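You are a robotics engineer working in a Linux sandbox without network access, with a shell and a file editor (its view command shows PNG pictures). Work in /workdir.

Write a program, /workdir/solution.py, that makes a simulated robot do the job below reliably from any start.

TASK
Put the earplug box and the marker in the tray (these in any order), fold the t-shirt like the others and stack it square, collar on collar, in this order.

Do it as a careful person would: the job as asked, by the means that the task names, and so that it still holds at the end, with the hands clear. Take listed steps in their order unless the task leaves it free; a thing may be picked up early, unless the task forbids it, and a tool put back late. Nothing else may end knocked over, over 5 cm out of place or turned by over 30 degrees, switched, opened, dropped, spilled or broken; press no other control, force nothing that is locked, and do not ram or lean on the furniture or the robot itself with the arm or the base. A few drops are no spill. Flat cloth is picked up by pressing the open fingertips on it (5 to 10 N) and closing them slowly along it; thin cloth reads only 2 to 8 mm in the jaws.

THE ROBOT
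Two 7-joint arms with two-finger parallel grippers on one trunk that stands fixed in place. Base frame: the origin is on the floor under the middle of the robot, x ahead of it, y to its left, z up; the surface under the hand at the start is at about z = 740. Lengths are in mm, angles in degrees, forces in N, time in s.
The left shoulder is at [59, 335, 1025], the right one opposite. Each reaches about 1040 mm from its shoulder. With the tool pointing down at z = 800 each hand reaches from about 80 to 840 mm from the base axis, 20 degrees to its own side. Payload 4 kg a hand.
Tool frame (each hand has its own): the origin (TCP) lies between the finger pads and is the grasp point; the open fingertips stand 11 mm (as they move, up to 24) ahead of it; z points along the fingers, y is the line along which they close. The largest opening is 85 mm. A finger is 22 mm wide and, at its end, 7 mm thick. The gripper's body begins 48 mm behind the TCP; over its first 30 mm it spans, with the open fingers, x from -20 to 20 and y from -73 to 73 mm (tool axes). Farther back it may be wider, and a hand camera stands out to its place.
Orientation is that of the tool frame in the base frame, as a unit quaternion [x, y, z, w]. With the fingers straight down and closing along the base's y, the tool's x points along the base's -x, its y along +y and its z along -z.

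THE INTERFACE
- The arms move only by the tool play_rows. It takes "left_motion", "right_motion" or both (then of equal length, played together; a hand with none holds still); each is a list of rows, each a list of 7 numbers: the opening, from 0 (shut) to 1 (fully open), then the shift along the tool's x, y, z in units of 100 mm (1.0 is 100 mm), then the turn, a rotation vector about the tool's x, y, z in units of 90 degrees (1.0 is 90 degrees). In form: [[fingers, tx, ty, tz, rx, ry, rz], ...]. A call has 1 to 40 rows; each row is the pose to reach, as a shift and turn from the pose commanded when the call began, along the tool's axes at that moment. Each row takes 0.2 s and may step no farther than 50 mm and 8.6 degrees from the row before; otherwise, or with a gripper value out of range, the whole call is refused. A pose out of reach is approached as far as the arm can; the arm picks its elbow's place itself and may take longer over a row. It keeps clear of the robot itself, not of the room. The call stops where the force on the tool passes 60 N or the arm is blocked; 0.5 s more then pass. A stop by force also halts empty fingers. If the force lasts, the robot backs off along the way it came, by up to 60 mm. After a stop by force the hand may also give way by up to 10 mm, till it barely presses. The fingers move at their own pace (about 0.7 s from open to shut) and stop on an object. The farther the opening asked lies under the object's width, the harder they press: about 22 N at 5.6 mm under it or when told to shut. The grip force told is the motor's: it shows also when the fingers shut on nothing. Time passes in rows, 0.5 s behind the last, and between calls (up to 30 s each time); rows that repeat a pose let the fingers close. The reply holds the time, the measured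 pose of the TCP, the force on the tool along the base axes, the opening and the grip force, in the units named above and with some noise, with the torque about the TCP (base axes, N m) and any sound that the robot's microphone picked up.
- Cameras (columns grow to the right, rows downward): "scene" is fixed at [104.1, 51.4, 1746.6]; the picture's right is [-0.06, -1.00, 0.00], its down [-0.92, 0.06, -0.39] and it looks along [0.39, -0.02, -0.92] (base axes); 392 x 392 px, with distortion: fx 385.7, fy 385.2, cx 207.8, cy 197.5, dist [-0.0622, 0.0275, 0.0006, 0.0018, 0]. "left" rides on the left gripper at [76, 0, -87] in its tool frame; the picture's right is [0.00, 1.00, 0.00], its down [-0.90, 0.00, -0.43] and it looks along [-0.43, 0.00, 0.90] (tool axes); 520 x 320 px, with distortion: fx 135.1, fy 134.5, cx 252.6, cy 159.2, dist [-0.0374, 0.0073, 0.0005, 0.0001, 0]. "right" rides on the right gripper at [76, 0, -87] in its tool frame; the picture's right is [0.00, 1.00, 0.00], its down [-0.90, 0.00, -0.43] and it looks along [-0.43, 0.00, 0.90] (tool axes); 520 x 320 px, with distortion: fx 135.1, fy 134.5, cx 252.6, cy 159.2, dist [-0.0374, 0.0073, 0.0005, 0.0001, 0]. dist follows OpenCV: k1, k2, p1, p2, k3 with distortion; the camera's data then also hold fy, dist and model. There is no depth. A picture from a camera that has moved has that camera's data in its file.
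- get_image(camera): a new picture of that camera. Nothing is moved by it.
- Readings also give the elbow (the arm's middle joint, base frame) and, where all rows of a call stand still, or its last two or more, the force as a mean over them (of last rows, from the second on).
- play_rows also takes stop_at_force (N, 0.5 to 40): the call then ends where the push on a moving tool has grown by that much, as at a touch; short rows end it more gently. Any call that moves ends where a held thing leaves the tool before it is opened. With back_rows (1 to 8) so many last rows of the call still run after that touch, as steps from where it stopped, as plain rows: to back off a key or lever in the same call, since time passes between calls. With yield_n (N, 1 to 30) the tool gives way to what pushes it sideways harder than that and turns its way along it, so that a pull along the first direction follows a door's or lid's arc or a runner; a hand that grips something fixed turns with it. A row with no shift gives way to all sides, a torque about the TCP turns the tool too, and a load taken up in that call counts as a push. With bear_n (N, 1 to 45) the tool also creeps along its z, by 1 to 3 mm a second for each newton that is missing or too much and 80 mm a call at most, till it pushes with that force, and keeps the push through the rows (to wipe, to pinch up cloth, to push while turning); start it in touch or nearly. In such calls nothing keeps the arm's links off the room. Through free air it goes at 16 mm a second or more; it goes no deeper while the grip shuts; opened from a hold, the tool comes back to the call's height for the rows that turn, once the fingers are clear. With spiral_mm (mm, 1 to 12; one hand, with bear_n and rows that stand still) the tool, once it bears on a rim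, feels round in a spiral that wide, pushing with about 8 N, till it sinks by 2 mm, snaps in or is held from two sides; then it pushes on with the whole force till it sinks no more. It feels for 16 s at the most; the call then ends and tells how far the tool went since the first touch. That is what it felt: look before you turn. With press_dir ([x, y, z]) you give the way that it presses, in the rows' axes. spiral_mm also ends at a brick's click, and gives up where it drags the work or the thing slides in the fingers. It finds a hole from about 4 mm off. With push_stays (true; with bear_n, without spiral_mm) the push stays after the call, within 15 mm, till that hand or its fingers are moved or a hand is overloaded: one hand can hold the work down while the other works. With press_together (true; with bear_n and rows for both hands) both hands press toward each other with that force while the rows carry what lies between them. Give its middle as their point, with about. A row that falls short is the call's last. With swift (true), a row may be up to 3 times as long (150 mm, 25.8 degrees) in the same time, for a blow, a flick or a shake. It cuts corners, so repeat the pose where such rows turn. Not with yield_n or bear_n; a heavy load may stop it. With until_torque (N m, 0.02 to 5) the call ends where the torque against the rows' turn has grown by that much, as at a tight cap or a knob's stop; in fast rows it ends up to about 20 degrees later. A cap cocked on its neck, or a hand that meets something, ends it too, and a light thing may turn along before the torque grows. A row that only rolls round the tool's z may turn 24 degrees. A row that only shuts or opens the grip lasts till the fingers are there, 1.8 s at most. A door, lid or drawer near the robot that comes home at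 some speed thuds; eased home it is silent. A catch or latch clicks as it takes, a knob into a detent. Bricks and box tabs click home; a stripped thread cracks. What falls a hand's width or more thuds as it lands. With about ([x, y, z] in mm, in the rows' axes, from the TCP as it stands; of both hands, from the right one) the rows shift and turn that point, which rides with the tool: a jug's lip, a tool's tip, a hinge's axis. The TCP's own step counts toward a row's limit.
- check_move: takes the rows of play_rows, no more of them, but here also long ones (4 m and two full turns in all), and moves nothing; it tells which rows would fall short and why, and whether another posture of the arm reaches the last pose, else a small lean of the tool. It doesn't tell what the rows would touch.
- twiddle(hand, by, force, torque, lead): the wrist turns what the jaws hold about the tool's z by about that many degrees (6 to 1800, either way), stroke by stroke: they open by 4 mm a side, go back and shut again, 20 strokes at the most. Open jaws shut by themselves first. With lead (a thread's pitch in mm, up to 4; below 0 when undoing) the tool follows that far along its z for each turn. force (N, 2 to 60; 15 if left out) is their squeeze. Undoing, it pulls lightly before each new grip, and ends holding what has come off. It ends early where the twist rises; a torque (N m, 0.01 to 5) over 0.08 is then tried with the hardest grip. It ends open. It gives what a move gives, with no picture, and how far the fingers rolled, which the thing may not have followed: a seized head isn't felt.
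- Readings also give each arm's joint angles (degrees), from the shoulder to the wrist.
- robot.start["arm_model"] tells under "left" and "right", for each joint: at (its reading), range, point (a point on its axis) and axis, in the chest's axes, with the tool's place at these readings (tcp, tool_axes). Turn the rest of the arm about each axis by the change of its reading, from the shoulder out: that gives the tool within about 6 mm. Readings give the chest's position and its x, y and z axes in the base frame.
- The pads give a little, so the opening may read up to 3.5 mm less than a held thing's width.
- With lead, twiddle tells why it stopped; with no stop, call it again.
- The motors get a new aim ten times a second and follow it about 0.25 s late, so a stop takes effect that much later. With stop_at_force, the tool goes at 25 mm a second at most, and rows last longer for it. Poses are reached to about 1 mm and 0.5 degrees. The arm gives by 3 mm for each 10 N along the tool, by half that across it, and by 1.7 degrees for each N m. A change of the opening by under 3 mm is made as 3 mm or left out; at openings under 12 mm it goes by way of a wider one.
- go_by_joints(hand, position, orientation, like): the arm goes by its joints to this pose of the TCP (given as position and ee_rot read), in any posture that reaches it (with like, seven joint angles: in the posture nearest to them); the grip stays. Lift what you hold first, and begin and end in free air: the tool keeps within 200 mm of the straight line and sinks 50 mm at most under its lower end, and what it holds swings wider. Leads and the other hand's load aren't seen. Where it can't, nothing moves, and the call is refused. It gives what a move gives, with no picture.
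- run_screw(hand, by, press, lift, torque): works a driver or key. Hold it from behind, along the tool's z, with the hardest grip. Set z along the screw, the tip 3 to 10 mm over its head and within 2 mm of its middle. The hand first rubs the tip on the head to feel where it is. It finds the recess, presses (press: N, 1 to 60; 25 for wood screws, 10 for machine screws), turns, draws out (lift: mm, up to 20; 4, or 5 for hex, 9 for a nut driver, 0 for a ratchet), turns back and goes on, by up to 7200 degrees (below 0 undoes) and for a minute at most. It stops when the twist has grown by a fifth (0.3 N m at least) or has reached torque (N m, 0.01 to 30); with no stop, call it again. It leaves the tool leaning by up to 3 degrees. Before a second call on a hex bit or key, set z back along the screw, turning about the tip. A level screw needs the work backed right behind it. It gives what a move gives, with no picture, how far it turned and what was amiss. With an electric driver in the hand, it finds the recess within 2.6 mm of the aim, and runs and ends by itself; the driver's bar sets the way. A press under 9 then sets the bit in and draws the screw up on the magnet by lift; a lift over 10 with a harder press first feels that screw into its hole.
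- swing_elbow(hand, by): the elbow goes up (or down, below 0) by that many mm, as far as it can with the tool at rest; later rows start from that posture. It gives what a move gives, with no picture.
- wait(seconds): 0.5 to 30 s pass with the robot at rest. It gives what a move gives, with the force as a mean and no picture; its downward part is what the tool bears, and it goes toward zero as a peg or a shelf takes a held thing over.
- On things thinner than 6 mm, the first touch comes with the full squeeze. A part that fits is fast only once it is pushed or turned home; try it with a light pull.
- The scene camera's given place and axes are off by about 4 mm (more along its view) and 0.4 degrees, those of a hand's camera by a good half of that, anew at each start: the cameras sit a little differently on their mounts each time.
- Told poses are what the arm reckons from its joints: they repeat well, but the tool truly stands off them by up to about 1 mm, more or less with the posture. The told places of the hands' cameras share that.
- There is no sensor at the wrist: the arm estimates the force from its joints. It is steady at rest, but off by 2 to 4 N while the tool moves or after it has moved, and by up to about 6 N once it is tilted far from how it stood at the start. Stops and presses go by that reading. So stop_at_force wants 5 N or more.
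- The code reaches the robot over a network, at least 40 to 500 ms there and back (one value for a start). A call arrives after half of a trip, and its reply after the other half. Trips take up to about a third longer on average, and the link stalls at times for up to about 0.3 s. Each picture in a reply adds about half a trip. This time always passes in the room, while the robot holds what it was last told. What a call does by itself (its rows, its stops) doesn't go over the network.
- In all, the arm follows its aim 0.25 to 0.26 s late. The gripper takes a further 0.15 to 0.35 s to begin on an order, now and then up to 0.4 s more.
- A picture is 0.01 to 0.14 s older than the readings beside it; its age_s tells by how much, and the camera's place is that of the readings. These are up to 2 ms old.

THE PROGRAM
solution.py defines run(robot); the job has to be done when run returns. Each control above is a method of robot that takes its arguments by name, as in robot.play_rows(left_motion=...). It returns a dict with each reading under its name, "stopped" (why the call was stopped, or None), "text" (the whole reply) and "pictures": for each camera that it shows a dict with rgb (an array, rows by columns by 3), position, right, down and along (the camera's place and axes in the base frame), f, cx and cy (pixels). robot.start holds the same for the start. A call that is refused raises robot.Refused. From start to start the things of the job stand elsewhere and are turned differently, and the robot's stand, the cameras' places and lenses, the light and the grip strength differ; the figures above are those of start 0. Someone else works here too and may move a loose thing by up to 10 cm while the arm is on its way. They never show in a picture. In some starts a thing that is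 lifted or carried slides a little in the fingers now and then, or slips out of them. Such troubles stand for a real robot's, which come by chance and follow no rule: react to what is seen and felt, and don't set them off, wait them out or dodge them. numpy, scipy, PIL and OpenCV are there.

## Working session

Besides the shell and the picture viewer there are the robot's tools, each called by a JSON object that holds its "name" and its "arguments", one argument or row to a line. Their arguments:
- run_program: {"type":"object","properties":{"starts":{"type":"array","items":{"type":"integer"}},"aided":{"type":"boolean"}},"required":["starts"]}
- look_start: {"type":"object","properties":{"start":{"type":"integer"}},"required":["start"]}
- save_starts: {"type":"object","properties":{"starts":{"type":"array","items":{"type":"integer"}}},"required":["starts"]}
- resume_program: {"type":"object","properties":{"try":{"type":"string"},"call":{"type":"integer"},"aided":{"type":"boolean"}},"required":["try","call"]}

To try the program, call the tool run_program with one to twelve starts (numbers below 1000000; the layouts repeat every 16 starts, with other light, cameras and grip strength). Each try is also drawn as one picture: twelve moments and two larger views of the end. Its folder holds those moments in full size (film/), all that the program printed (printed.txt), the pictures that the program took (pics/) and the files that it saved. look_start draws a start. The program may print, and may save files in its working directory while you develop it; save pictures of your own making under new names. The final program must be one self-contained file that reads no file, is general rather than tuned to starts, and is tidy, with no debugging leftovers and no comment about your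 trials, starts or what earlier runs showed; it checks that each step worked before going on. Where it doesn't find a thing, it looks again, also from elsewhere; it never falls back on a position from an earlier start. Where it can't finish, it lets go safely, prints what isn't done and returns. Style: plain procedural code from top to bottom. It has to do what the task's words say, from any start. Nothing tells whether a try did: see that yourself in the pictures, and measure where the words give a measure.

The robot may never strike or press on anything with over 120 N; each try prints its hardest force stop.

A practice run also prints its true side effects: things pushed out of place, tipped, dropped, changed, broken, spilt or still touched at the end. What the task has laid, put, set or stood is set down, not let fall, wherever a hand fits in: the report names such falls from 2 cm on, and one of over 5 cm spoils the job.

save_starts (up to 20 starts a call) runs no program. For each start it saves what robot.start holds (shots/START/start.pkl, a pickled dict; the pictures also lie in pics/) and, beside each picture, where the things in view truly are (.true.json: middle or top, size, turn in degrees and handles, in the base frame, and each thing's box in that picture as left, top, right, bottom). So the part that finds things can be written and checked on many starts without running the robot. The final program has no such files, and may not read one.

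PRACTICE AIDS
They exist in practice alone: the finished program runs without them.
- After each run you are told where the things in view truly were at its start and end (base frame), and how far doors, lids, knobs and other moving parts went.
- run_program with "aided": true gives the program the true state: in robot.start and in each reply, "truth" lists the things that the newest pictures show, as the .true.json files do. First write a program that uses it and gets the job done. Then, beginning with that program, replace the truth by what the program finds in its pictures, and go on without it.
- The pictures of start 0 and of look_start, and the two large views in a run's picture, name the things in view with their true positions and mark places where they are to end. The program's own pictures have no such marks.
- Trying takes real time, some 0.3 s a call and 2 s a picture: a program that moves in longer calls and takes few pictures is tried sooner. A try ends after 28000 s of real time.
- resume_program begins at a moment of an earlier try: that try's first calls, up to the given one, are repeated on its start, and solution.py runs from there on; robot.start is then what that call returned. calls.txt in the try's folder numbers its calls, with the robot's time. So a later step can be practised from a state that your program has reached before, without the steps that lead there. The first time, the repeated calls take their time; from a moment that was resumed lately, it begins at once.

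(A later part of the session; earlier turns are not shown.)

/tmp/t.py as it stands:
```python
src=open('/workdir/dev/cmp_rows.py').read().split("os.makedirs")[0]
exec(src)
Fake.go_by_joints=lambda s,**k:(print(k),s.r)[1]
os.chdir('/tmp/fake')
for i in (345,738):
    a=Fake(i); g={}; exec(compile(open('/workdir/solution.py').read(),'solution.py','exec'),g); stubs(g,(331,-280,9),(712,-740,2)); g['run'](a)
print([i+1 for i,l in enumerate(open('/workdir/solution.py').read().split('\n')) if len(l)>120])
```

```bash
cd /workdir; sed -n 420,780p fin/final.py
```

```text
    holding = [hand for hand in HANDS if S["opening"][hand] < width(hand) - 1]
    if holding:
        move({hand: [changed(now(hand), z=min(now(hand)[2], PILE_TOP + 60))] for hand in holding}, 25, np.inf)
    for hand in holding:
        move({hand: [changed(now(hand), z=TABLE + 6)]}, 45, np.inf, stop_at_force=8)
        move({hand: [changed(now(hand), opening=min(85, width(hand) + 12))]}, 45, np.inf)
    move({hand: [changed(now(hand), z=max(now(hand)[2], 900))] for hand in HANDS}, 30, np.inf)


# ---------------------------------------------------------------- the earplug box and the marker

# The hand's head against the thing's heading, the thing's width there, and the shift along the thing.
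Grip = namedtuple("Grip", "turn size shift")
GRIPS = {"marker": [Grip(0, 18, 0), Grip(0, 18, 22), Grip(0, 18, -22)],
         "earplug box": [Grip(90, 55, 0), Grip(0, 40, 0)]}
LEFT_VIEWS = [(480, 150), (600, 200), (430, -30), (400, 300), (650, -50)]
CARRY = 43.0  # how high a thing is carried


def find_things():
    """The poses of the tray and of the things, looking from one place after another till all are seen."""
    poses = dict.fromkeys(["tray", *GRIPS])
    for xy in LEFT_VIEWS:
        travel({"left": state(xy, 1030, -180, opening=85)})
        raise_elbow("left")
        pictures = [look("left")]
        poses = {name: locate(pictures, name, xy, 400) if pose is None else pose for name, pose in poses.items()}
        if all(pose is not None for pose in poses.values()):
            break
    if poses["tray"] is None:
        raise Trouble("the tray was not found")
    return poses, pictures


def in_tray(name, poses):
    if poses[name] is None:
        return False
    return bool((abs(local(poses["tray"], place(poses[name], MODELS[name].outline))) < (82, 57)).all())


def finger_marks(pose, grip):
    """Points round the ends of the two open fingers, for a grip on a thing at that pose."""
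    marks = [rectangle(22, grip.size + 18), rectangle(22, grip.size + 36), rectangle(0, grip.size + 36)]
    return place(moved(pose, (grip.shift, 0), grip.turn), np.vstack(marks))


def room_for(name, grip, poses):
    """How far the open fingers stay from the tray's wall and from the other thing."""
    gaps, marks = [], finger_marks(poses[name], grip).tolist()
    for other, pose in poses.items():
        if other != name and pose is not None:
            outline = place(pose, MODELS[other].outline).astype(np.float32)
            inside = np.array([cv2.pointPolygonTest(outline, tuple(mark), True) for mark in marks])
            gaps.append(inside.min() if other == "tray" and inside.mean() > 0 else -inside.max())
    return min(gaps)


def handy(pose, grip):
    """The pose, or the same turned by a half turn, whichever suits the left wrist for that grip."""
    return np.r_[pose[:2], wrap(pose[2] + grip.turn, -110, 180) - grip.turn]


def hover(name, pose, aim, height):
    """Brings the left hand to aim(pose) at that height, till the thing is seen to stay there. Returns its pose."""
    for _ in range(5):
        move({"left": [changed(aim(pose), z=height)]}, step=35)
        before, pose = pose, locate([look("left")], name, pose[:2], 150)
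        if pose is None:
            break
        pose[2] = wrap(pose[2], before[2], 180)
        if np.linalg.norm(pose[:2] - before[:2]) < 9 and abs(pose[2] - before[2]) < 7:
            return pose
    raise Trouble(f"the {name} was lost from sight")


def pick_up(name, poses, pictures, grip):
    """Takes the thing in the left hand. Returns the hand's state where it took it, and the grip as the hand has it."""
    on_cloth = likeness(pictures, "red", finger_marks(poses[name], grip)[None, :4], TABLE).max() > 0
    on_tray = (abs(local(poses["tray"], poses[name][:2])) < (80, 55)).all()
    z = TABLE + (7.5 if on_cloth or on_tray else 3.5)
    thing = handy(poses[name], grip)
    grip = grip._replace(shift=grip.shift * np.cos(np.radians(thing[2] - poses[name][2])))

    def over_thing(pose):
        return state(place(pose, (grip.shift, 0)), z, pose[2] + grip.turn, opening=grip.size + 18)

    travel({"left": changed(over_thing(thing), z=880)})
    spot = over_thing(hover(name, thing, over_thing, TABLE + 75))
    move({"left": [changed(spot, z=TABLE + 45)]})
    if not move({"left": [spot]}, stop_at_force=8) and now("left")[2] > z + 4:
        raise Trouble(f"the fingers came down on something beside the {name}")
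    spot = changed(spot, opening=0)
    move({"left": [spot]})
    move({"left": [changed(spot, rise=CARRY)]}, step=20)
    if width("left") < 0.6 * grip.size:
        raise Trouble(f"the {name} is not in the hand")
    return spot, grip


def set_in_tray(name, poses, grip, z):
    """Sets the held thing down along one side of the tray, in the room that the other leaves."""
    tray, across = handy(poses["tray"], grip), -20.0
    for other in GRIPS:
        if other != name and in_tray(other, poses):
            taken = local(tray, place(poses[other], MODELS[other].outline))[:, 1]
            across = (taken.min() - 50) / 2 if taken.mean() > 0 else (taken.max() + 50) / 2

    def facing_tray(pose):
        return state(place(pose, -48 * unit(grip.turn)), z, pose[2] + grip.turn)

    tray = hover("tray", tray, facing_tray, z + CARRY)
    for inward in (0, 8, -8):
        spot = state(place(tray, (grip.shift, across - inward * np.sign(across))), z + 5, tray[2] + grip.turn)
        move({"left": [changed(spot, z=z + CARRY)]}, step=25)
        if width("left") < 0.6 * grip.size:
            raise Trouble(f"the {name} slipped out of the hand")
        move({"left": [spot]}, stop_at_force=7)
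        if now("left")[2] < z + 19:
            move({"left": [changed(now("left"), opening=width("left") + 9)]})
            move({"left": [changed(now("left"), z=850)]}, step=30)
            return
        move({"left": [changed(now("left"), z=z + CARRY)]})
    raise Trouble(f"the {name} does not go down into the tray")


def put_in_tray(name, poses, pictures, attempt):
    grips = sorted(GRIPS[name], key=lambda grip: -min(room_for(name, grip, poses), 7))
    spot, grip = pick_up(name, poses, pictures, grips[attempt // 2 % len(grips)])
    try:
        set_in_tray(name, poses, grip, spot[2])
    except Trouble:
        if width("left") > 0.6 * grip.size:  # take it back to where it lay
            move({"left": [changed(now("left"), z=spot[2] + CARRY), changed(spot, rise=CARRY)]}, step=35)
        raise


def fill_tray():
    """Puts the things in the tray. Returns the tray's pose and the names of those that are still not in it."""
    attempts = dict.fromkeys(GRIPS, 0)
    while True:
        poses, pictures = find_things()
        missing = [name for name in GRIPS if not in_tray(name, poses)]
        left_to_try = [name for name in missing if poses[name] is not None and attempts[name] < 6]
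        if not left_to_try:
            return poses["tray"], missing
        name = min(left_to_try, key=lambda name: attempts[name] // 2)
        try:
            put_in_tray(name, poses, pictures, attempts[name])
        except Trouble as trouble:
            print(f"That went wrong: {trouble}.")
            let_go()
        attempts[name] += 1


# ---------------------------------------------------------------- handling cloth

# How far inside and outside the edge the fingers come down, the cloth's thickness, the hand's greatest lean,
# and the least that the jaws read with all layers in them.
Pinch = namedtuple("Pinch", "bite outside thick steepest least")
SLEEVE_PINCH, SIDE_PINCH = Pinch(34, 4, 3, 8, 1.8), Pinch(33, 4, 3, 0, 2.5)
HEM_PINCH, PACKET_PINCH = Pinch(34, 5, 5, 14, 3.5), Pinch(42, 10, 9, 20, 5.0)

# Where to pinch, in a garment's frame: the point on the edge, the heading into the cloth, the hand's head,
# and the edges that fix the point.
Hold = namedtuple("Hold", "pinch point inward head edges")


def look_down(views):
    """Pictures taken with the right hand from above each of these places."""
    pictures = []
    for xy in views:
        travel({"right": state(xy, 1040, 99, opening=85)})
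        pictures.append(look("right"))
    return pictures


def survey(name, near, within, views=None):
    """The pose of a garment and the pictures of it, taken from above it or above the views."""
    for aside in ((0, 0), (-40, 70), (60, -70)):
        pictures = look_down(np.add(views or [near], aside))
        pose = locate(pictures, name, near, within)
        if pose is not None:
            return pose, pictures
        within += 100
    raise Trouble(f"the {name} was not found")


def between_sides(pictures, pose, low, high, z):
    """The pose moved onto the middle line between the cloth's long edges from low to high, and half the width."""
    left = edge(pictures, pose, (high, HALF), (low, HALF), z, 40)[::-1]
    right = edge(pictures, pose, (low, -HALF), (high, -HALF), z, 40)
    a, b = (left + right) / 2
    turn = heading(b - a)
    return moved(pose, a - low * unit(turn), turn), (left - right)[:, 1].mean() / 2


def pinch_rows(hand, pose, hold, shift=(0, 0)):
    """States that shut the fingers on the cloth's edge: the inner finger stays on the cloth, while the outer one
    sweeps over the table toward it, the hand leaning more as they near each other."""
    bite, outside, thick, steepest, _ = hold.pinch
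    point, inward, head = place(pose, hold.point + shift), unit(pose[2] + hold.inward), pose[2] + hold.head
    spot, along = point + bite * inward, wrap(heading(inward) + 90, from_shoulder(hand, point), 180)
    while steepest > 0 and np.linalg.norm(to_wrist(hand, state(spot, TABLE, head, steepest * inward))) < 256:
        steepest -= 1
    extra = in_reach(hand, state(spot, TABLE + thick, head, steepest * inward), along, 712)[4:6] - steepest * inward
    z = TABLE + thick + 11 * np.sin(np.radians(np.linalg.norm(extra)))
    openings, rows = np.r_[1, 1, np.linspace(1, 0, 8)[1:], 0, 0] * (bite + outside), []
    for opening, ordered in zip(openings, np.r_[openings[0], openings[2:], 0]):  # the fingers follow a row late
        tilt = min(steepest, np.degrees(np.arcsin(min(1, thick / (opening + 7)))))
        s = state(spot, z, head, tilt * inward + extra, ordered)
        outward = rotation(s).apply([0, 1, 0])
        outward *= -np.sign(outward[:2] @ inward)
        drawn_back = max(0, opening - 13) ** 2 / 410  # the fingertips draw back as they open
        s[:3] += opening / 2 * outward + drawn_back * pointing(s)
        s[2] += max(0, opening * abs(outward[2]) + 7 * np.sin(np.radians(tilt)) - thick)
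        rows.append(s)
    return rows


def shift_seen(hand, pose, hold):
    """How far the hold's edges lie from where they were expected, as the hand sees them from close by."""
    pictures, z = [look(hand)], TABLE + hold.pinch.thick
    try:
        lines = [edge(pictures, pose, a, b, z) for a, b in hold.edges]
    except Trouble:
        if likeness(pictures, "red", place(pose, [[hold.point + 30 * unit(hold.inward)]]), z).min() < 0:
            raise
        return np.zeros(2)
    normals = np.array([unit(heading(b - a) - 90) for a, b in lines])
    return np.linalg.lstsq(normals, [n @ (a - hold.point) for n, (a, _) in zip(normals, lines)], rcond=None)[0]


def caught(hand, pinch, first_try):
    """Whether the jaws hold the cloth; at the folded shirt's loose end, with no layer left lying beside them."""
    if width(hand) < (pinch.least if first_try else 1.2):
        return False
    if hand == "right" and pinch == PACKET_PINCH:
        here = now(hand)
        beside = place(here[[0, 1, 3]], [[(12, -20), (17, -21), (22, -22)]])
        return likeness([look(hand)], "red", beside, TABLE + 5).mean() < 0.3
    return True


def take(pose, holds):
    """Pinches up the cloth at each hand's hold, trying again where that fails. Returns the hands' states."""
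    held = {}
    for attempt in range(3):
        above = {hand: pinch_rows(hand, pose, hold)[0] for hand, hold in holds.items() if hand not in held}
        move({hand: [changed(s, -90 * pointing(s)[:2], -90 * pointing(s)[2])] for hand, s in above.items()})
        plans = {hand: pinch_rows(hand, pose, holds[hand], shift_seen(hand, pose, holds[hand])) for hand in above}
        move({hand: [changed(rows[0], rise=up) for up in (28, 12, 2)] for hand, rows in plans.items()})
        move(plans, tolerance=np.inf, bear_n=7)
        for hand, rows in plans.items():
            if np.linalg.norm(now(hand)[:2] - rows[-1][:2]) > 10:  # a finger is held by the table's edge
                move({hand: [changed(now(hand), rise=5)]}, tolerance=np.inf)
            if caught(hand, holds[hand].pinch, attempt == 0):
                held[hand] = rows[-1]
        if len(held) == len(holds):
            return held
        move({hand: [changed(s, rise=1) for s in rows[-3:0:-2]] + [changed(rows[0], rise=30, opening=rows[0][6] + 6)]
              for hand, rows in plans.items() if hand not in held})
    raise Trouble("the fingers did not catch the cloth")


def carry(ways, step=35.0, **options):
    move(ways, step, **options)
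    if any(width(hand) < 0.8 for hand in ways):
        raise Trouble("the cloth slipped out of the fingers")


def release(ends, way, stroke=40.0, opening=24.0, rise=0.0):
    """Opens the fingers and brushes the pinched edge out flat with them, that much higher, as they leave."""
    ends = {hand: changed(s, opening=opening) for hand, s in ends.items()}
    move({hand: [s] for hand, s in ends.items()})
    path = ([(10, rise)] if rise else []) + [(stroke, rise), (stroke + 10, 40), (stroke + 10, 100)]
    move({hand: [changed(s, shift * way, up) for shift, up in path] for hand, s in ends.items()}, step=25)


def arc(start, end, height):
    """States along a pointed arch from start to end, which keeps a flap slack as it is folded over."""
    states = []
    for angle in np.linspace(0, np.pi, 19)[1:]:
        radius = (abs(np.cos(angle)) ** 1.5 + np.sin(angle) ** 1.5) ** (-1 / 1.5)
        part = (1 - radius * np.cos(angle)) / 2
        states.append(changed(start + part * (end - start), rise=height * radius * np.sin(angle)))
    return states


def back_off(trouble):
    """Lets go after trouble and takes both hands away from the cloth."""
    print(f"That went wrong: {trouble}.")
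    let_go()
    move({"right": [state((620, -500), 980, 40, opening=85)]})
    park_left()


# ---------------------------------------------------------------- folding

STAGES = ["flat shirt", "shirt with one side folded", "shirt with both sides folded", "folded shirt"]
FOLDING_PLACE = (420, -35)  # both hands reach the whole shirt when its middle line passes here
SHORT = 55.0  # how far short of the neck the hem is laid
HEM_SHIFT = 11.0  # and how far to the left, since the layers shift the other way when the shirt is turned over


def fold_line(along):
    return np.interp(along, (0, NECK), (WAIST, HALF))


def side_holds(side):
    """The holds at the sleeve's outer corner and at the side of the hem, for the left (1) or right (-1) side."""
    def mirrored(*points):
        return (np.array(points) * (1, side))[::side]

    cuff, top = CUFF_LOW - CUFF_TOP, SHOULDER_TIP - CUFF_TOP
    sleeve_edges = [mirrored(CUFF_TOP + 0.5 * top, CUFF_TOP + 0.05 * top),
                    mirrored(CUFF_TOP + 0.04 * cuff, CUFF_TOP + 0.5 * cuff)]
    return (Hold(SLEEVE_PINCH, CUFF_TOP * (1, side), -side * 101, -side * 11, sleeve_edges),
            Hold(SIDE_PINCH, np.array([20, side * HEM]), -side * 90, 0, [mirrored((90, HEM), (8, HEM))]))


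def fold_left_side(tray):
    """Draws the shirt by its left side toward the folding place, and folds that side in. Returns its new pose."""
    pose, _ = survey("flat shirt", (350, -250), 300, [(660, -400), (610, -100)])
    if abs(pose[2]) > 35:
        raise Trouble("the t-shirt lies at too great an angle for the arms")
    u, v = axes(pose)
    slack, forward = 17, 14  # the sleeve's slack is taken up first; the hem is drawn in from the table's edge
    wanted = local(pose, FOLDING_PLACE)[1] + slack
    room = local(pose, place(tray, MODELS["tray"].outline))[:, 1].min() - HEM + 25
    drag = max(min(wanted, room), wanted - 45, 20)
    sleeve, hem = side_holds(1)
    travel({"left": state(place(pose, (380, 400)), 900, 10, opening=40),
            "right": state(place(pose, (80, 120)), 900, 9, opening=40)})
    ways = {}
    for hand, s in take(pose, {"left": sleeve, "right": hem}).items():
        along, across = local(pose, s[:2])
        flap = across - fold_line(along)
        landing = place(pose, (along + forward, across - 2 * flap + drag))
        if hand == "left":
            end, height = in_reach(hand, state(landing + 6 * v, TABLE + 20, pose[2] - 20), span=705), 0.6 * flap
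        else:
            end, height = state(landing + 4 * v, TABLE + 12, pose[2]), 0.8 * flap
        far = changed(s, (drag - 15) * v + forward * u, z=TABLE + 55, lean=0.6 * s[4:6])
        drawn = [changed(s + f * (far - s), z=np.interp(f, (0, 0.4), (s[2], far[2]))) for f in np.linspace(0.1, 1, 10)]
        over = arc(changed(far, 15 * v, z=s[2]), end, height)
        ways[hand] = drawn + [changed(p, z=max(p[2], far[2])) for p in over[2:9]] + over[9:]
    carry(ways, 45, per_call=13)
    release({hand: way[-1] for hand, way in ways.items()}, -v)
    park_left()
    return moved(pose, (0, drag - slack))


def fold_right_side(near):
    """Folds the right side in, at the right distance from the left fold. Returns the shirt's pose."""
    views = [place(near, (340, -40)), place(near, (340, -230))]
    pose, pictures = survey("shirt with one side folded", near[:2], 150, views)
    v = axes(pose)[1]
    left_edge = edge(pictures, pose, (640, HALF), (30, WAIST), TABLE + 8, 40)[::-1]
    sleeve, hem = side_holds(-1)
    travel({"right": state((620, -620), 920, -20, (15, -10), 40),
            "left": state(place(pose, (90, 0)), 900, 0, opening=40)})
```

```bash
cd /workdir; sed -n 780,1060p fin/final.py
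```

```text
            "left": state(place(pose, (90, 0)), 900, 0, opening=40)})
    leaning = changed(take(pose, {"left": hem})["left"], 4 * v, z=TABLE + 20, lean=-30 * v)  # clear of the right arm
    carry({"left": [changed(now("left"), z=TABLE + 16), leaning]})
    move({"right": [state(place(pose, sleeve.point), 900, pose[2], opening=40)]})
    ways = {}
    for hand, s in {"left": leaning, **take(pose, {"right": sleeve})}.items():
        along, across = local(pose, s[:2])
        fold = np.clip(np.interp(along, *left_edge.T) - fold_line(along), -8, 8) - fold_line(along)
        flap = fold - across
        landing = place(pose, (along + 3, fold + flap))
        if hand == "right":
            end = in_reach(hand, state(landing - 6 * v, TABLE + 22, pose[2] + 20), span=705)
            ways[hand] = arc(s, end, 0.6 * flap)
        else:
            ways[hand] = arc(s, state(landing, TABLE + 16, pose[2], -30 * v), 0.83 * flap)
    carry(ways, 45, per_call=13)
    release({"right": ways["right"][-1]}, v)
    move({"right": [state((640, -430), 950, 20, opening=85)]})
    upright = changed(ways["left"][-1], z=TABLE + 12, lean=(0, 0))
    move({"left": [upright]})
    release({"left": upright}, v)
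    park_left()
    return pose


def fold_in_half(near):
    """Lifts the hem, draws the shirt nearer by it and lays it down short of the neck. Returns its new pose."""
    pose, pictures = survey("shirt with both sides folded", near[:2], 150, [place(near, (340, -10))])
    pose, _ = between_sides(pictures, pose, 30, 640, TABLE + 8)
    u, v = axes(pose)
    left = edge(pictures, pose, (200, WAIST), (10, WAIST), TABLE + 8)[1, 1]
    right = edge(pictures, pose, (10, -WAIST), (200, -WAIST), TABLE + 8)[0, 1]
    holds, outward = {}, {"left": v, "right": -v}
    for hand, across in (("left", left - 26), ("right", right + 26)):
        hem = (0, across + 18), (0, max(across - 50, right + 4))
        holds[hand] = Hold(HEM_PINCH, np.array([0, across]), 0, -90, [hem])
    travel({hand: state(place(pose, hold.point + (20, 0)), 880, pose[2] - 90, -8 * outward[hand], 40)
            for hand, hold in holds.items()})
    taut = {hand: changed(s, 10 * outward[hand], lean=-8 * outward[hand]) for hand, s in take(pose, holds).items()}
    carry({hand: [changed(s, -back * u, up) for back, up in ((20, 60), (60, 200), (100, 280))]
           for hand, s in taut.items()})

    pictures, drawn = [look("right")], moved(pose, (-229, 0))
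    neck = edge(pictures, drawn, (NECK + 3, -45), (NECK + 3, 45), TABLE + 3, 70)[:, 0].mean() - 3
    drawn, _ = between_sides(pictures, drawn, neck - 240, neck - 30, TABLE + 8)
    u, middle, ways = axes(drawn)[0], (taut["left"][:2] + taut["right"][:2]) / 2, {}
    for hand, s in taut.items():
        landing = place(drawn, (neck - SHORT - HEM_PINCH.bite, (s[:2] - middle) @ v + HEM_SHIFT))
        end = state(landing, TABLE + 18, drawn[2] - 90, s[4:6] / 2)
        ways[hand] = [changed(end, -back * u, z=TABLE + up)
                      for back, up in ((300, 280), (170, 210), (60, 100), (15, 45), (0, 18))]
    carry(ways)
    release({hand: way[-1] for hand, way in ways.items()}, u, stroke=50)
    park_left()
    return moved(drawn, (neck - 165, 0))


def fold_shirt(tray):
    """Makes the folds; after trouble it looks how many are made and goes on from there. Returns the shirt's pose."""
    made, pose = 0, None
    for _ in range(4):
        try:
            if made < 1:
                pose = fold_left_side(tray)
            if made < 2:
                pose = fold_right_side(pose)
            if made < 3:
                pose = fold_in_half(pose)
            return survey("folded shirt", pose[:2], 150)[0]
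        except Trouble as trouble:
            back_off(trouble)
        pictures = look_down([(660, -300), (660, -40)])
        matches, poses = zip(*[fit(pictures, name, (450, -120), 350) for name in STAGES])
        made = int(np.argmax(matches))
        pose = poses[made]
    raise Trouble("the folds did not work out")


# ---------------------------------------------------------------- stacking

STACKING_X = (572, 605)  # both hands reach over the pile best when its middle is this far ahead
AHEAD = 20.0  # how far ahead of its place the shirt is aimed, as its fold rolls out toward the robot
OVERHANG = 25.0  # how far beyond the pile the hanging shirt is carried before it is laid back over it
LAST = 106.0  # how far left of the pile's middle the fingers come down with the shirt's edge
COLLAR_TIP = 70.0  # how far left of the pile's middle the collar's left tip belongs
CREEP = 9.0  # how far the shirt is drawn beyond that, as it creeps back while the pile slides
BRUSH = 6.0  # how much higher they brush the edge out, so as not to drag the top layer along
TUGS = [((-138, -75), 14, (-12, -14)), ((-135, 90), 8, (-5, 16))]  # for smoothing: place on the pile, height and way


def push_pile(pose, goal):
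    """Slides the pile to the goal pose with the right hand's two open fingers against its side."""
    along, across = local(pose, goal[:2])
    side = -np.sign(across)  # 1 for a push on the left side, which leans in under the laid shirt's edge
    states = []
    for p in np.linspace(pose, goal, int(np.hypot(along, across) / 15) + 2):
        v = axes(p)[1]
        spot = place(p, (-145 * along / abs(across), side * 150 - 3))  # in line with the pile's middle
        s, tilt = state(spot, TABLE + 7, p[2] + side * 91 - 1, -20 * (side > 0) * v, 85), 0
        for _ in range(3):  # the lean that reach demands moves the fingers' point of touch
            tip = changed(s, (side * (11 / np.cos(tilt) - 7) - 35 * np.tan(tilt) * (side < 0)) * v)
            tip = in_reach("right", tip, p[2] - 77 if side < 0 else None, 712)
            tilt = np.radians(np.linalg.norm(tip[4:6]))
        uneven = 46 * abs(rotation(tip).apply([0, 1, 0])[2])
        states.append(changed(tip, z=TABLE + 5 + 11 * np.sin(tilt) - 12 * np.cos(tilt) + uneven))
    start = changed(states[0], (32 if side > 0 else -14) * axes(pose)[1])
    travel({"right": changed(start, z=PILE_TOP + 60)})
    move({"right": [changed(start, z=PILE_TOP + 20)]}, step=20)
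    if move({"right": [start]}, stop_at_force=10):
        move({"right": states}, step=16)
        back = changed(states[-1], side * 25 * axes(goal)[1])
        move({"right": [back, changed(back, z=880)]})
    else:
        move({"right": [changed(now("right"), z=880)]})


def slide_pile(name, pose, goal, within, offset=(0.0, 0.0), turn=0.0):
    """Slides the pile sideways in stages, looking after each, till it is within that much to the right of the goal
    or a little to its left. Returns its pose. The pile lies at that offset and turn from the named shape."""
    for _ in range(7):
        along, across = local(pose, goal[:2])
        if -20 < across < within:
            return pose
        if across > 280:
            aim = moved(pose, (0, 110))
        else:
            way = np.array([np.clip(along, -0.3 * abs(across), 0.3 * abs(across)), across])  # or the fingers slip
            aim = moved(pose, way * (1 - 90 / abs(across) if abs(across) > 160 else 1), goal[2] - pose[2])
        try:
            push_pile(pose, aim)
        except Trouble as trouble:
            back_off(trouble)
        pose = moved(survey(name, aim[:2], 150)[0], offset, turn)
    raise Trouble("the pile did not slide as it should")


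def bring_pile(home, packet):
    """Slides the pile up beside the folded shirt. Returns its pose."""
    corners = local(home, place(packet, [(-185, -HALF), (155, -HALF)]))
    beside = moved(home, (0, corners[:, 1].min() - 41 - PILE_HALF))
    return slide_pile("pile", home, moved(beside, (max(np.clip(beside[0], *STACKING_X) - beside[0], -55), 0)), 14)


def collar_lag(pile):
    """How far the collar of the shirt being laid still lies to the right of its place, as the right hand sees it."""
    grid = np.dstack(np.meshgrid(np.arange(140.0, 221), np.arange(10.0, 121)))
    cloth = grid[likeness([look("right")], "red", place(pile, grid), PILE_TOP + 8) > 0]
    if len(cloth) == 0:
        return 0.0
    ahead = cloth @ (1, -0.15)  # of two tips that are about level, the pile's own is the left one
    return COLLAR_TIP - cloth[ahead > ahead.max() - 3, 1].mean()


def turn_onto_pile(near, pile):
    """Lifts the folded shirt by its right edge, lets it hang and lays it on the pile the other side up."""
    packet, pictures = survey("folded shirt", near[:2], 150)
    packet, half = between_sides(pictures, packet, -160, 130, TABLE + 12)
    fold = edge(pictures, packet, (-185, 120), (-185, -120), TABLE + 12, 40)[:, 0].mean()
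    collar = edge(pictures, packet, (168, -45), (168, 45), TABLE + 3, 40)[:, 0].mean() + 17
    u, v = axes(packet)
    holds = {hand: Hold(PACKET_PINCH, np.array([at, -half]), 90, 0, [((at - 20, -half), (at + ahead, -half))])
             for hand, at, ahead in (("left", fold + 32, 70), ("right", collar - 95, 40))}
    travel({"left": state(place(packet, (holds["left"].point[0], 0)), 850, packet[2], opening=50),
            "right": state((660, -500), 920, packet[2], opening=50)})
    leaning = changed(take(packet, {"left": holds["left"]})["left"], 3 * v, z=TABLE + 20, lean=-15 * v)
    carry({"left": [changed(now("left"), z=TABLE + 20), leaning]})
    move({"right": [state(place(packet, holds["right"].point), 900, packet[2], opening=50)]})
    starts = {"left": leaning, **take(packet, {"right": holds["right"]})}

    # Each waypoint is a place across (from the start, then from the pile's middle), a height, and each hand's tilt.
    length, first = 2 * half - PACKET_PINCH.bite, 5 - PILE_HALF - OVERHANG
    hanging = PILE_TOP + length
    lifting = [(15, TABLE + 60, 18, 0), (60, TABLE + 0.8 * length, 24, 10), (50, hanging + 45, 30, 15)]
    crossing = [(first, hanging + 45, 76, 25), (first, hanging, 76, 25)]
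    laying = [[(first + 55, hanging - 20, 76, 25)], [((first + LAST) / 2, PILE_TOP + length / 2 + 15, 55, 15)],
              [(LAST - 35, PILE_TOP + 40, 30, 5), (LAST, PILE_TOP + 12, 30, 5)]]  # in parts, so that the cloth settles
    for waypoints in (lifting, crossing, *laying):
        ways = {hand: [] for hand in HANDS}
        for across, z, *tilts in waypoints:
            for hand, tilt, apart in zip(HANDS, tilts, (-3, 3)):
                if waypoints is lifting:
                    xy, head = starts[hand][:2] + apart * u + across * v, packet[2]
                else:
                    along = holds[hand].point[0] + apart - (fold + collar) / 2 + AHEAD
                    xy, head = place(pile, (along, across - apart)), pile[2]
                toward = pile[2] - 80 if hand == "left" else from_shoulder(hand, xy)
                ways[hand].append(state(xy, z, head, tilt * unit(toward)))
        if waypoints in laying:  # the shirt then rests on the pile, so it is laid out even if it slips
            move(ways, 30)
        else:
            carry(ways, 30)

    v, pull = axes(pile)[1], np.clip(CREEP + 0.6 * collar_lag(pile), 0, 32)
    ends = {hand: changed(ways[hand][-1], share * pull * v) for hand, share in zip(HANDS, (0.5, 1.0))}
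    move({hand: [changed(s, rise=4), s] for hand, s in ends.items()}, 12)
    release({"right": ends["right"]}, v, stroke=70, opening=32, rise=BRUSH)
    move({"right": [state((680, -620), 950, 0, opening=85)]})
    upright = changed(ends["left"], lean=(0, 0))
    move({"left": [upright]})
    release({"left": upright}, v, stroke=70, opening=32, rise=BRUSH)
    park_left()


def stack_shirt(packet, pile):
    for _ in range(3):
        try:
            return turn_onto_pile(packet, pile)
        except Trouble as trouble:
            back_off(trouble)
    raise Trouble("the t-shirt could not be laid on the pile")


def smooth(pile):
    """Sets the fingertips lightly on each end of the laid shirt's fold and draws it outward, to take out creases."""
    for spot, height, tug in TUGS:
        down = state(place(pile, spot), PILE_TOP + height, pile[2] + heading(tug) % 180, opening=40)
        drawn = changed(down, tug @ axes(pile))
        travel({"right": changed(down, z=850)})
        move({"right": [down, drawn, changed(drawn, z=850)]}, step=15)


def lettering(pictures, pose, z):
    """The middle of the lettering on a folded shirt's front, in the pose's frame, or None if none shows."""
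    grid = np.dstack(np.meshgrid(np.arange(-130.0, 101, 2), np.arange(-100.0, 101, 2)))
    pale = likeness(pictures, "red", place(pose, grid), z) < 0
    return grid[pale].mean(axis=0) if pale.mean() > 0.02 else None


def lies_square(pictures, pile, mark):
    """Whether the laid shirt keeps to the pile's edges and shows its lettering where the one under it has it."""
    sides = np.array([((140, PILE_HALF), (-160, PILE_HALF)), ((-186, 120), (-186, -120)),
                      ((-160, -PILE_HALF), (140, -PILE_HALF)), ((164, -40), (164, 40))])
    try:
        off = max(abs(edge(pictures, pile, *side, PILE_TOP + 12) - side).max() for side in sides)
    except Trouble:
        return False
    own = lettering(pictures, pile, PILE_TOP + 30)
    return off < 25 and (mark is None or (own is not None and abs(own - mark).max() < 25))


# ---------------------------------------------------------------- the job

def do_job(undone):
    """Does the steps in their order, keeping the list of what isn't done up to date."""
    get_ready()
    tray, missing = fill_tray()
    undone[:1] = [f"the {name} is not in the tray" for name in missing]
    if missing:
        return

    park_left()
    packet = fold_shirt(tray)
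    undone.remove("the t-shirt is not folded")

    home, pictures = survey("pile", (650, -700), 250, [(600, -640)])
    mark = lettering(pictures, home, PILE_TOP)
    undone.append("the pile is not back in its place")
    pile = bring_pile(home, packet)
    stack_shirt(packet, pile)
    smooth(pile)
    stack, pictures = survey("pile with the shirt", pile[:2], 150)
    if lies_square(pictures, pile, mark):
        undone.remove("the t-shirt is not square on the pile")

    slide_pile("pile with the shirt", pile, moved(home, (0, -6)), 30, local(stack, pile[:2]), pile[2] - stack[2])
    undone.remove("the pile is not back in its place")


def run(robot):
    S.update(robot=robot, last=robot.start, opening={hand: robot.start[hand + "_gripper_width"] for hand in HANDS})
    undone = ["the earplug box and the marker are not in the tray", "the t-shirt is not folded",
              "the t-shirt is not square on the pile"]
    try:
        do_job(undone)
    except Trouble as trouble:
        print(f"Stopped: {trouble}.")
        try:
            let_go()
        except Trouble as further:
            print(f"While letting go: {further}.")
    print("Not done: " + "; ".join(undone) + "." if undone else "Done.")
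```

```bash
cd /workdir; python3 - <<'E'
p='fin/final.py'
s=open(p).read()
s=s.replace("TUGS = [((-138, -75), 14, (-12, -14)), ((-135, 90), 8, (-5, 16))]","TUGS = [((-135, 90), 8, (-5, 16)), ((-138, -75), 14, (-12, -14))]")
s=s.replace("AHEAD = 20.0 ","AHEAD = 21.0 ")
s=s.replace("BRUSH = 6.0  # how much higher they brush the edge out, so as not to drag the top layer along","BRUSH = 6.0  # how much higher the fingers brush the edge out, so as not to drag the top layer along")
open(p,'w').write(s)
E
sed -n 858,868p fin/final.py; cp fin/final.py solution.py; cp fin/final.py fin/final_052.py; python3 /tmp/t.py
```

```text
# ---------------------------------------------------------------- stacking

STACKING_X = (572, 605)  # both hands reach over the pile best when its middle is this far ahead
AHEAD = 21.0  # how far ahead of its place the shirt is aimed, as its fold rolls out toward the robot
OVERHANG = 25.0  # how far beyond the pile the hanging shirt is carried before it is laid back over it
LAST = 106.0  # how far left of the pile's middle the fingers come down with the shirt's edge
COLLAR_TIP = 70.0  # how far left of the pile's middle the collar's left tip belongs
CREEP = 9.0  # how far the shirt is drawn beyond that, as it creeps back while the pile slides
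BRUSH = 6.0  # how much higher the fingers brush the edge out, so as not to drag the top layer along
TUGS = [((-135, 90), 8, (-5, 16)), ((-138, -75), 14, (-12, -14))]  # for smoothing: place on the pile, height and way

Done.
{'hand': 'left', 'position': [480.0, 149.99999999999994, 1053.0], 'orientation': [-6.136584296267955e-17, 1.0, 0.0, -2.168404344971009e-19], 'like': [0, 25, -35, 80, 15, 80, 145]}
Done.
[]
```

{"name": "run_program", "arguments": {
  "starts": [1148,1149,1150,1151,1152,1153,1154,1155,1156,1157,1158,1159]
}}

```text
start 1148: the program ran to its end; ended at 364 s after 160 calls; force stops 0; side effects: none; picture: runs/052_start1148/film.png
truly, at the start (base frame, mm): earplug box middle [346.0, 16.0, 751.0], turned -36.0 degrees; tray inside top [421.0, 264.0, 744.0], turned -73.0 degrees; marker middle [546.0, 116.0, 749.0], turned 9.0 degrees; red t-shirt middle [694.0, -223.0, 742.0], its own corners (two of the hem, then the upper outer ends) [[370.0, -526.0, 742.0], [292.0, -34.0, 742.0], [816.0, 163.0, 741.0], [931.0, -551.0, 741.0]], the middle of its top edge [1003.0, -173.0, 742.0], 100% lying open; tray middle [421.0, 264.0, 755.0], turned -73.0 degrees
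truly, at the end (base frame, mm): earplug box middle [426.0, 251.0, 755.0], turned 17.0 degrees; tray inside top [421.0, 264.0, 744.0], turned -73.0 degrees; marker middle [415.0, 284.0, 753.0], turned 17.0 degrees; red t-shirt middle [630.0, -728.0, 790.0], its own corners (two of the hem, then the upper outer ends) [[778.0, -670.0, 792.0], [748.0, -748.0, 786.0], [649.0, -824.0, 797.0], [699.0, -781.0, 805.0]], the middle of its top edge [822.0, -714.0, 781.0], 30% lying open; tray middle [421.0, 264.0, 755.0], turned -73.0 degrees; folded red t-shirt middle [648.0, -715.0, 769.0], turned -88.0 degrees; folded red t-shirt middle [654.0, -719.0, 750.0], turned -89.0 degrees
Done.

start 1149: the program ran to its end; ended at 358 s after 161 calls; force stops 0; side effects: none; picture: runs/052_start1149/film.png
truly, at the start (base frame, mm): earplug box middle [373.0, 141.0, 751.0], turned -89.0 degrees; tray inside top [438.0, 282.0, 744.0], turned -61.0 degrees; marker middle [540.0, 50.0, 749.0], turned 16.0 degrees; red t-shirt middle [694.0, -223.0, 742.0], its own corners (two of the hem, then the upper outer ends) [[370.0, -526.0, 742.0], [292.0, -34.0, 742.0], [816.0, 163.0, 741.0], [931.0, -551.0, 741.0]], the middle of its top edge [1003.0, -173.0, 742.0], 100% lying open; tray middle [438.0, 282.0, 755.0], turned -61.0 degrees
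truly, at the end (base frame, mm): earplug box middle [446.0, 265.0, 755.0], turned 29.0 degrees; tray inside top [438.0, 282.0, 744.0], turned -61.0 degrees; marker middle [429.0, 300.0, 753.0], turned 30.0 degrees; red t-shirt middle [643.0, -738.0, 790.0], its own corners (two of the hem, then the upper outer ends) [[793.0, -689.0, 787.0], [769.0, -746.0, 781.0], [694.0, -796.0, 793.0], [714.0, -794.0, 800.0]], the middle of its top edge [828.0, -723.0, 781.0], 29% lying open; tray middle [438.0, 282.0, 755.0], turned -61.0 degrees; folded red t-shirt middle [659.0, -724.0, 769.0], turned -86.0 degrees; folded red t-shirt middle [664.0, -727.0, 750.0], turned -86.0 degrees
Done.

start 1150: the program ran to its end; ended at 400 s after 160 calls; force stops 0; side effects: none; picture: runs/052_start1150/film.png
truly, at the start (base frame, mm): earplug box middle [389.0, 124.0, 751.0], turned -33.0 degrees; tray inside top [451.0, 271.0, 744.0], turned -92.0 degrees; marker middle [528.0, 104.0, 749.0], turned 11.0 degrees; red t-shirt middle [694.0, -223.0, 742.0], its own corners (two of the hem, then the upper outer ends) [[370.0, -526.0, 742.0], [292.0, -35.0, 742.0], [817.0, 163.0, 741.0], [930.0, -552.0, 741.0]], the middle of its top edge [1003.0, -174.0, 742.0], 100% lying open; tray middle [451.0, 271.0, 755.0], turned -92.0 degrees
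truly, at the end (base frame, mm): earplug box middle [451.0, 248.0, 755.0], turned -1.0 degrees; tray inside top [451.0, 271.0, 744.0], turned -92.0 degrees; marker middle [443.0, 290.0, 753.0], turned -3.0 degrees; red t-shirt middle [641.0, -732.0, 790.0], its own corners (two of the hem, then the upper outer ends) [[766.0, -659.0, 789.0], [767.0, -730.0, 786.0], [676.0, -811.0, 790.0], [711.0, -768.0, 804.0]], the middle of its top edge [828.0, -686.0, 779.0], 30% lying open; tray middle [451.0, 271.0, 755.0], turned -92.0 degrees; folded red t-shirt middle [646.0, -730.0, 769.0], turned -81.0 degrees; folded red t-shirt middle [651.0, -730.0, 750.0], turned -82.0 degrees
Done.

start 1151: the program ran to its end; ended at 352 s after 160 calls; force stops 0; side effects: none; picture: runs/052_start1151/film.png
truly, at the start (base frame, mm): earplug box middle [362.0, 144.0, 751.0], turned -46.0 degrees; tray inside top [405.0, 270.0, 744.0], turned -106.0 degrees; marker middle [475.0, 45.0, 749.0], turned -6.0 degrees; red t-shirt middle [694.0, -223.0, 742.0], its own corners (two of the hem, then the upper outer ends) [[370.0, -526.0, 742.0], [292.0, -35.0, 742.0], [817.0, 163.0, 741.0], [930.0, -552.0, 741.0]], the middle of its top edge [1003.0, -174.0, 742.0], 100% lying open; tray middle [405.0, 270.0, 755.0], turned -106.0 degrees
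truly, at the end (base frame, mm): earplug box middle [399.0, 250.0, 755.0], turned -16.0 degrees; tray inside top [405.0, 270.0, 744.0], turned -106.0 degrees; marker middle [408.0, 289.0, 753.0], turned -16.0 degrees; red t-shirt middle [625.0, -740.0, 789.0], its own corners (two of the hem, then the upper outer ends) [[760.0, -659.0, 797.0], [776.0, -771.0, 782.0], [690.0, -816.0, 796.0], [709.0, -775.0, 798.0]], the middle of its top edge [803.0, -698.0, 781.0], 30% lying open; tray middle [405.0, 270.0, 755.0], turned -106.0 degrees; folded red t-shirt middle [635.0, -743.0, 769.0], turned -81.0 degrees; folded red t-shirt middle [642.0, -743.0, 750.0], turned -82.0 degrees
Not done: the t-shirt is not square on the pile.

start 1152: the program ran to its end; ended at 364 s after 165 calls; force stops 0; side effects: none; picture: runs/052_start1152/film.png
truly, at the start (base frame, mm): earplug box middle [374.0, 43.0, 751.0], turned -43.0 degrees; tray inside top [455.0, 257.0, 744.0], turned -96.0 degrees; marker middle [580.0, 36.0, 749.0], turned 4.0 degrees; red t-shirt middle [744.0, -223.0, 742.0], its own corners (two of the hem, then the upper outer ends) [[420.0, -526.0, 742.0], [342.0, -34.0, 742.0], [866.0, 163.0, 741.0], [981.0, -551.0, 741.0]], the middle of its top edge [1053.0, -173.0, 742.0], 100% lying open; tray middle [455.0, 257.0, 755.0], turned -96.0 degrees
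truly, at the end (base frame, mm): earplug box middle [452.0, 239.0, 755.0], turned -6.0 degrees; tray inside top [455.0, 257.0, 744.0], turned -96.0 degrees; marker middle [456.0, 276.0, 753.0], turned -6.0 degrees; red t-shirt middle [715.0, -732.0, 790.0], its own corners (two of the hem, then the upper outer ends) [[856.0, -667.0, 793.0], [851.0, -738.0, 781.0], [783.0, -798.0, 793.0], [786.0, -783.0, 804.0]], the middle of its top edge [892.0, -683.0, 781.0], 29% lying open; tray middle [455.0, 257.0, 755.0], turned -96.0 degrees; folded red t-shirt middle [721.0, -723.0, 769.0], turned -80.0 degrees; folded red t-shirt middle [722.0, -725.0, 750.0], turned -80.0 degrees
Done.

start 1153: the program ran to its end; ended at 333 s after 160 calls; force stops 0; side effects: none; picture: runs/052_start1153/film.png
truly, at the start (base frame, mm): earplug box middle [321.0, 70.0, 751.0], turned -39.0 degrees; tray inside top [381.0, 246.0, 744.0], turned -95.0 degrees; marker middle [447.0, 80.0, 749.0], turned 16.0 degrees; red t-shirt middle [694.0, -223.0, 742.0], its own corners (two of the hem, then the upper outer ends) [[370.0, -526.0, 742.0], [292.0, -34.0, 742.0], [816.0, 163.0, 741.0], [931.0, -551.0, 741.0]], the middle of its top edge [1003.0, -173.0, 742.0], 100% lying open; tray middle [381.0, 246.0, 755.0], turned -95.0 degrees
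truly, at the end (base frame, mm): earplug box middle [380.0, 226.0, 755.0], turned -5.0 degrees; tray inside top [381.0, 246.0, 744.0], turned -95.0 degrees; marker middle [380.0, 265.0, 753.0], turned -5.0 degrees; red t-shirt middle [694.0, -741.0, 790.0], its own corners (two of the hem, then the upper outer ends) [[851.0, -691.0, 787.0], [839.0, -781.0, 781.0], [734.0, -823.0, 786.0], [755.0, -802.0, 798.0]], the middle of its top edge [875.0, -725.0, 781.0], 29% lying open; tray middle [381.0, 246.0, 755.0], turned -95.0 degrees; folded red t-shirt middle [703.0, -731.0, 769.0], turned -90.0 degrees; folded red t-shirt middle [709.0, -733.0, 750.0], turned -89.0 degrees
Done.

start 1154: the program ran to its end; ended at 344 s after 166 calls; force stops 0; side effects: none; picture: runs/052_start1154/film.png
truly, at the start (base frame, mm): earplug box middle [350.0, 156.0, 751.0], turned -76.0 degrees; tray inside top [485.0, 351.0, 744.0], turned -103.0 degrees; marker middle [520.0, 222.0, 749.0], turned 3.0 degrees; red t-shirt middle [694.0, -173.0, 742.0], its own corners (two of the hem, then the upper outer ends) [[370.0, -476.0, 742.0], [292.0, 16.0, 742.0], [816.0, 213.0, 741.0], [931.0, -501.0, 741.0]], the middle of its top edge [1003.0, -123.0, 742.0], 100% lying open; tray middle [485.0, 351.0, 755.0], turned -103.0 degrees
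truly, at the end (base frame, mm): red t-shirt middle [627.0, -693.0, 792.0], its own corners (two of the hem, then the upper outer ends) [[741.0, -575.0, 791.0], [764.0, -696.0, 781.0], [644.0, -765.0, 798.0], [697.0, -734.0, 810.0]], the middle of its top edge [809.0, -650.0, 781.0], 29% lying open; tray middle [485.0, 351.0, 755.0], turned -103.0 degrees; folded red t-shirt middle [635.0, -675.0, 769.0], turned -79.0 degrees; folded red t-shirt middle [641.0, -679.0, 750.0], turned -80.0 degrees
Done.

start 1155: the program ran to its end; ended at 347 s after 166 calls; force stops 0; side effects: none; picture: runs/052_start1155/film.png
truly, at the start (base frame, mm): earplug box middle [377.0, 119.0, 751.0], turned -53.0 degrees; tray inside top [415.0, 249.0, 744.0], turned -74.0 degrees; marker middle [510.0, 137.0, 749.0], turned -3.0 degrees; red t-shirt middle [694.0, -223.0, 742.0], its own corners (two of the hem, then the upper outer ends) [[370.0, -526.0, 742.0], [292.0, -34.0, 742.0], [816.0, 163.0, 741.0], [931.0, -551.0, 741.0]], the middle of its top edge [1003.0, -173.0, 742.0], 100% lying open; tray middle [415.0, 249.0, 755.0], turned -74.0 degrees
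truly, at the end (base frame, mm): earplug box middle [420.0, 235.0, 755.0], turned 17.0 degrees; tray inside top [415.0, 249.0, 744.0], turned -74.0 degrees; marker middle [409.0, 270.0, 753.0], turned 17.0 degrees; red t-shirt middle [668.0, -746.0, 790.0], its own corners (two of the hem, then the upper outer ends) [[814.0, -667.0, 786.0], [794.0, -744.0, 781.0], [735.0, -821.0, 794.0], [737.0, -773.0, 803.0]], the middle of its top edge [853.0, -721.0, 781.0], 30% lying open; tray middle [415.0, 249.0, 755.0], turned -74.0 degrees; folded red t-shirt middle [675.0, -731.0, 769.0], turned -82.0 degrees; folded red t-shirt middle [680.0, -732.0, 750.0], turned -83.0 degrees
Done.

start 1156: the program ran to its end; ended at 337 s after 160 calls; force stops 0; side effects: none; picture: runs/052_start1156/film.png
truly, at the start (base frame, mm): earplug box middle [444.0, 25.0, 751.0], turned -87.0 degrees; tray inside top [465.0, 272.0, 744.0], turned -63.0 degrees; marker middle [549.0, 89.0, 749.0], turned -6.0 degrees; red t-shirt middle [694.0, -223.0, 742.0], its own corners (two of the hem, then the upper outer ends) [[370.0, -526.0, 742.0], [292.0, -35.0, 742.0], [817.0, 163.0, 741.0], [930.0, -552.0, 741.0]], the middle of its top edge [1003.0, -174.0, 742.0], 100% lying open; tray middle [465.0, 272.0, 755.0], turned -63.0 degrees
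truly, at the end (base frame, mm): earplug box middle [475.0, 253.0, 755.0], turned 27.0 degrees; tray inside top [465.0, 272.0, 744.0], turned -63.0 degrees; marker middle [456.0, 288.0, 753.0], turned 27.0 degrees; red t-shirt middle [637.0, -727.0, 790.0], its own corners (two of the hem, then the upper outer ends) [[777.0, -672.0, 796.0], [766.0, -754.0, 781.0], [707.0, -791.0, 792.0], [709.0, -762.0, 802.0]], the middle of its top edge [823.0, -727.0, 781.0], 30% lying open; tray middle [465.0, 272.0, 755.0], turned -63.0 degrees; folded red t-shirt middle [649.0, -712.0, 769.0], turned -90.0 degrees; folded red t-shirt middle [655.0, -717.0, 750.0], turned -91.0 degrees
Done.

start 1157: the program ran to its end; ended at 367 s after 160 calls; force stops 0; side effects: none; picture: runs/052_start1157/film.png
truly, at the start (base frame, mm): earplug box middle [333.0, 60.0, 751.0], turned -85.0 degrees; tray inside top [381.0, 263.0, 744.0], turned -70.0 degrees; marker middle [452.0, 113.0, 749.0], turned -32.0 degrees; red t-shirt middle [694.0, -223.0, 742.0], its own corners (two of the hem, then the upper outer ends) [[370.0, -526.0, 742.0], [292.0, -34.0, 742.0], [816.0, 163.0, 741.0], [931.0, -551.0, 741.0]], the middle of its top edge [1003.0, -173.0, 742.0], 100% lying open; tray middle [381.0, 263.0, 755.0], turned -70.0 degrees
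truly, at the end (base frame, mm): earplug box middle [389.0, 245.0, 755.0], turned 20.0 degrees; tray inside top [381.0, 263.0, 744.0], turned -70.0 degrees; marker middle [375.0, 279.0, 753.0], turned -160.0 degrees; red t-shirt middle [597.0, -745.0, 790.0], its own corners (two of the hem, then the upper outer ends) [[741.0, -698.0, 789.0], [700.0, -755.0, 783.0], [656.0, -809.0, 795.0], [663.0, -791.0, 804.0]], the middle of its top edge [789.0, -743.0, 781.0], 30% lying open; tray middle [381.0, 263.0, 755.0], turned -70.0 degrees; folded red t-shirt middle [614.0, -736.0, 769.0], turned -88.0 degrees; folded red t-shirt middle [622.0, -737.0, 750.0], turned -88.0 degrees
Done.

start 1158: the program ran to its end; ended at 325 s after 161 calls; force stops 0; side effects: none; picture: runs/052_start1158/film.png
truly, at the start (base frame, mm): earplug box middle [352.0, 100.0, 751.0], turned -91.0 degrees; tray inside top [386.0, 297.0, 744.0], turned -77.0 degrees; marker middle [457.0, 96.0, 749.0], turned -16.0 degrees; red t-shirt middle [694.0, -173.0, 742.0], its own corners (two of the hem, then the upper outer ends) [[370.0, -476.0, 742.0], [292.0, 16.0, 742.0], [816.0, 213.0, 741.0], [931.0, -501.0, 741.0]], the middle of its top edge [1003.0, -123.0, 742.0], 100% lying open; tray middle [386.0, 297.0, 755.0], turned -77.0 degrees
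truly, at the end (base frame, mm): earplug box middle [388.0, 283.0, 755.0], turned 14.0 degrees; tray inside top [386.0, 297.0, 744.0], turned -77.0 degrees; marker middle [380.0, 317.0, 753.0], turned 13.0 degrees; red t-shirt middle [598.0, -673.0, 790.0], its own corners (two of the hem, then the upper outer ends) [[734.0, -603.0, 790.0], [720.0, -685.0, 781.0], [659.0, -753.0, 795.0], [658.0, -698.0, 802.0]], the middle of its top edge [781.0, -641.0, 781.0], 30% lying open; tray middle [386.0, 297.0, 755.0], turned -77.0 degrees; folded red t-shirt middle [611.0, -658.0, 769.0], turned -81.0 degrees; folded red t-shirt middle [617.0, -660.0, 750.0], turned -82.0 degrees
Done.

start 1159: the program ran to its end; ended at 386 s after 160 calls; force stops 0; side effects: none; picture: runs/052_start1159/film.png
truly, at the start (base frame, mm): earplug box middle [453.0, 65.0, 751.0], turned -32.0 degrees; tray inside top [382.0, 264.0, 744.0], turned -44.0 degrees; marker middle [583.0, 92.0, 749.0], turned 21.0 degrees; red t-shirt middle [694.0, -223.0, 742.0], its own corners (two of the hem, then the upper outer ends) [[370.0, -526.0, 742.0], [292.0, -34.0, 742.0], [816.0, 163.0, 741.0], [931.0, -551.0, 741.0]], the middle of its top edge [1003.0, -173.0, 742.0], 100% lying open; tray middle [382.0, 264.0, 755.0], turned -44.0 degrees
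truly, at the end (base frame, mm): earplug box middle [396.0, 252.0, 755.0], turned 46.0 degrees; tray inside top [382.0, 264.0, 744.0], turned -44.0 degrees; marker middle [367.0, 280.0, 753.0], turned 46.0 degrees; red t-shirt middle [611.0, -714.0, 790.0], its own corners (two of the hem, then the upper outer ends) [[750.0, -656.0, 787.0], [744.0, -732.0, 781.0], [693.0, -724.0, 790.0], [683.0, -769.0, 795.0]], the middle of its top edge [795.0, -676.0, 781.0], 29% lying open; tray middle [382.0, 264.0, 755.0], turned -44.0 degrees; folded red t-shirt middle [620.0, -713.0, 769.0], turned -82.0 degrees; folded red t-shirt middle [624.0, -714.0, 750.0], turned -83.0 degrees
Done.
```

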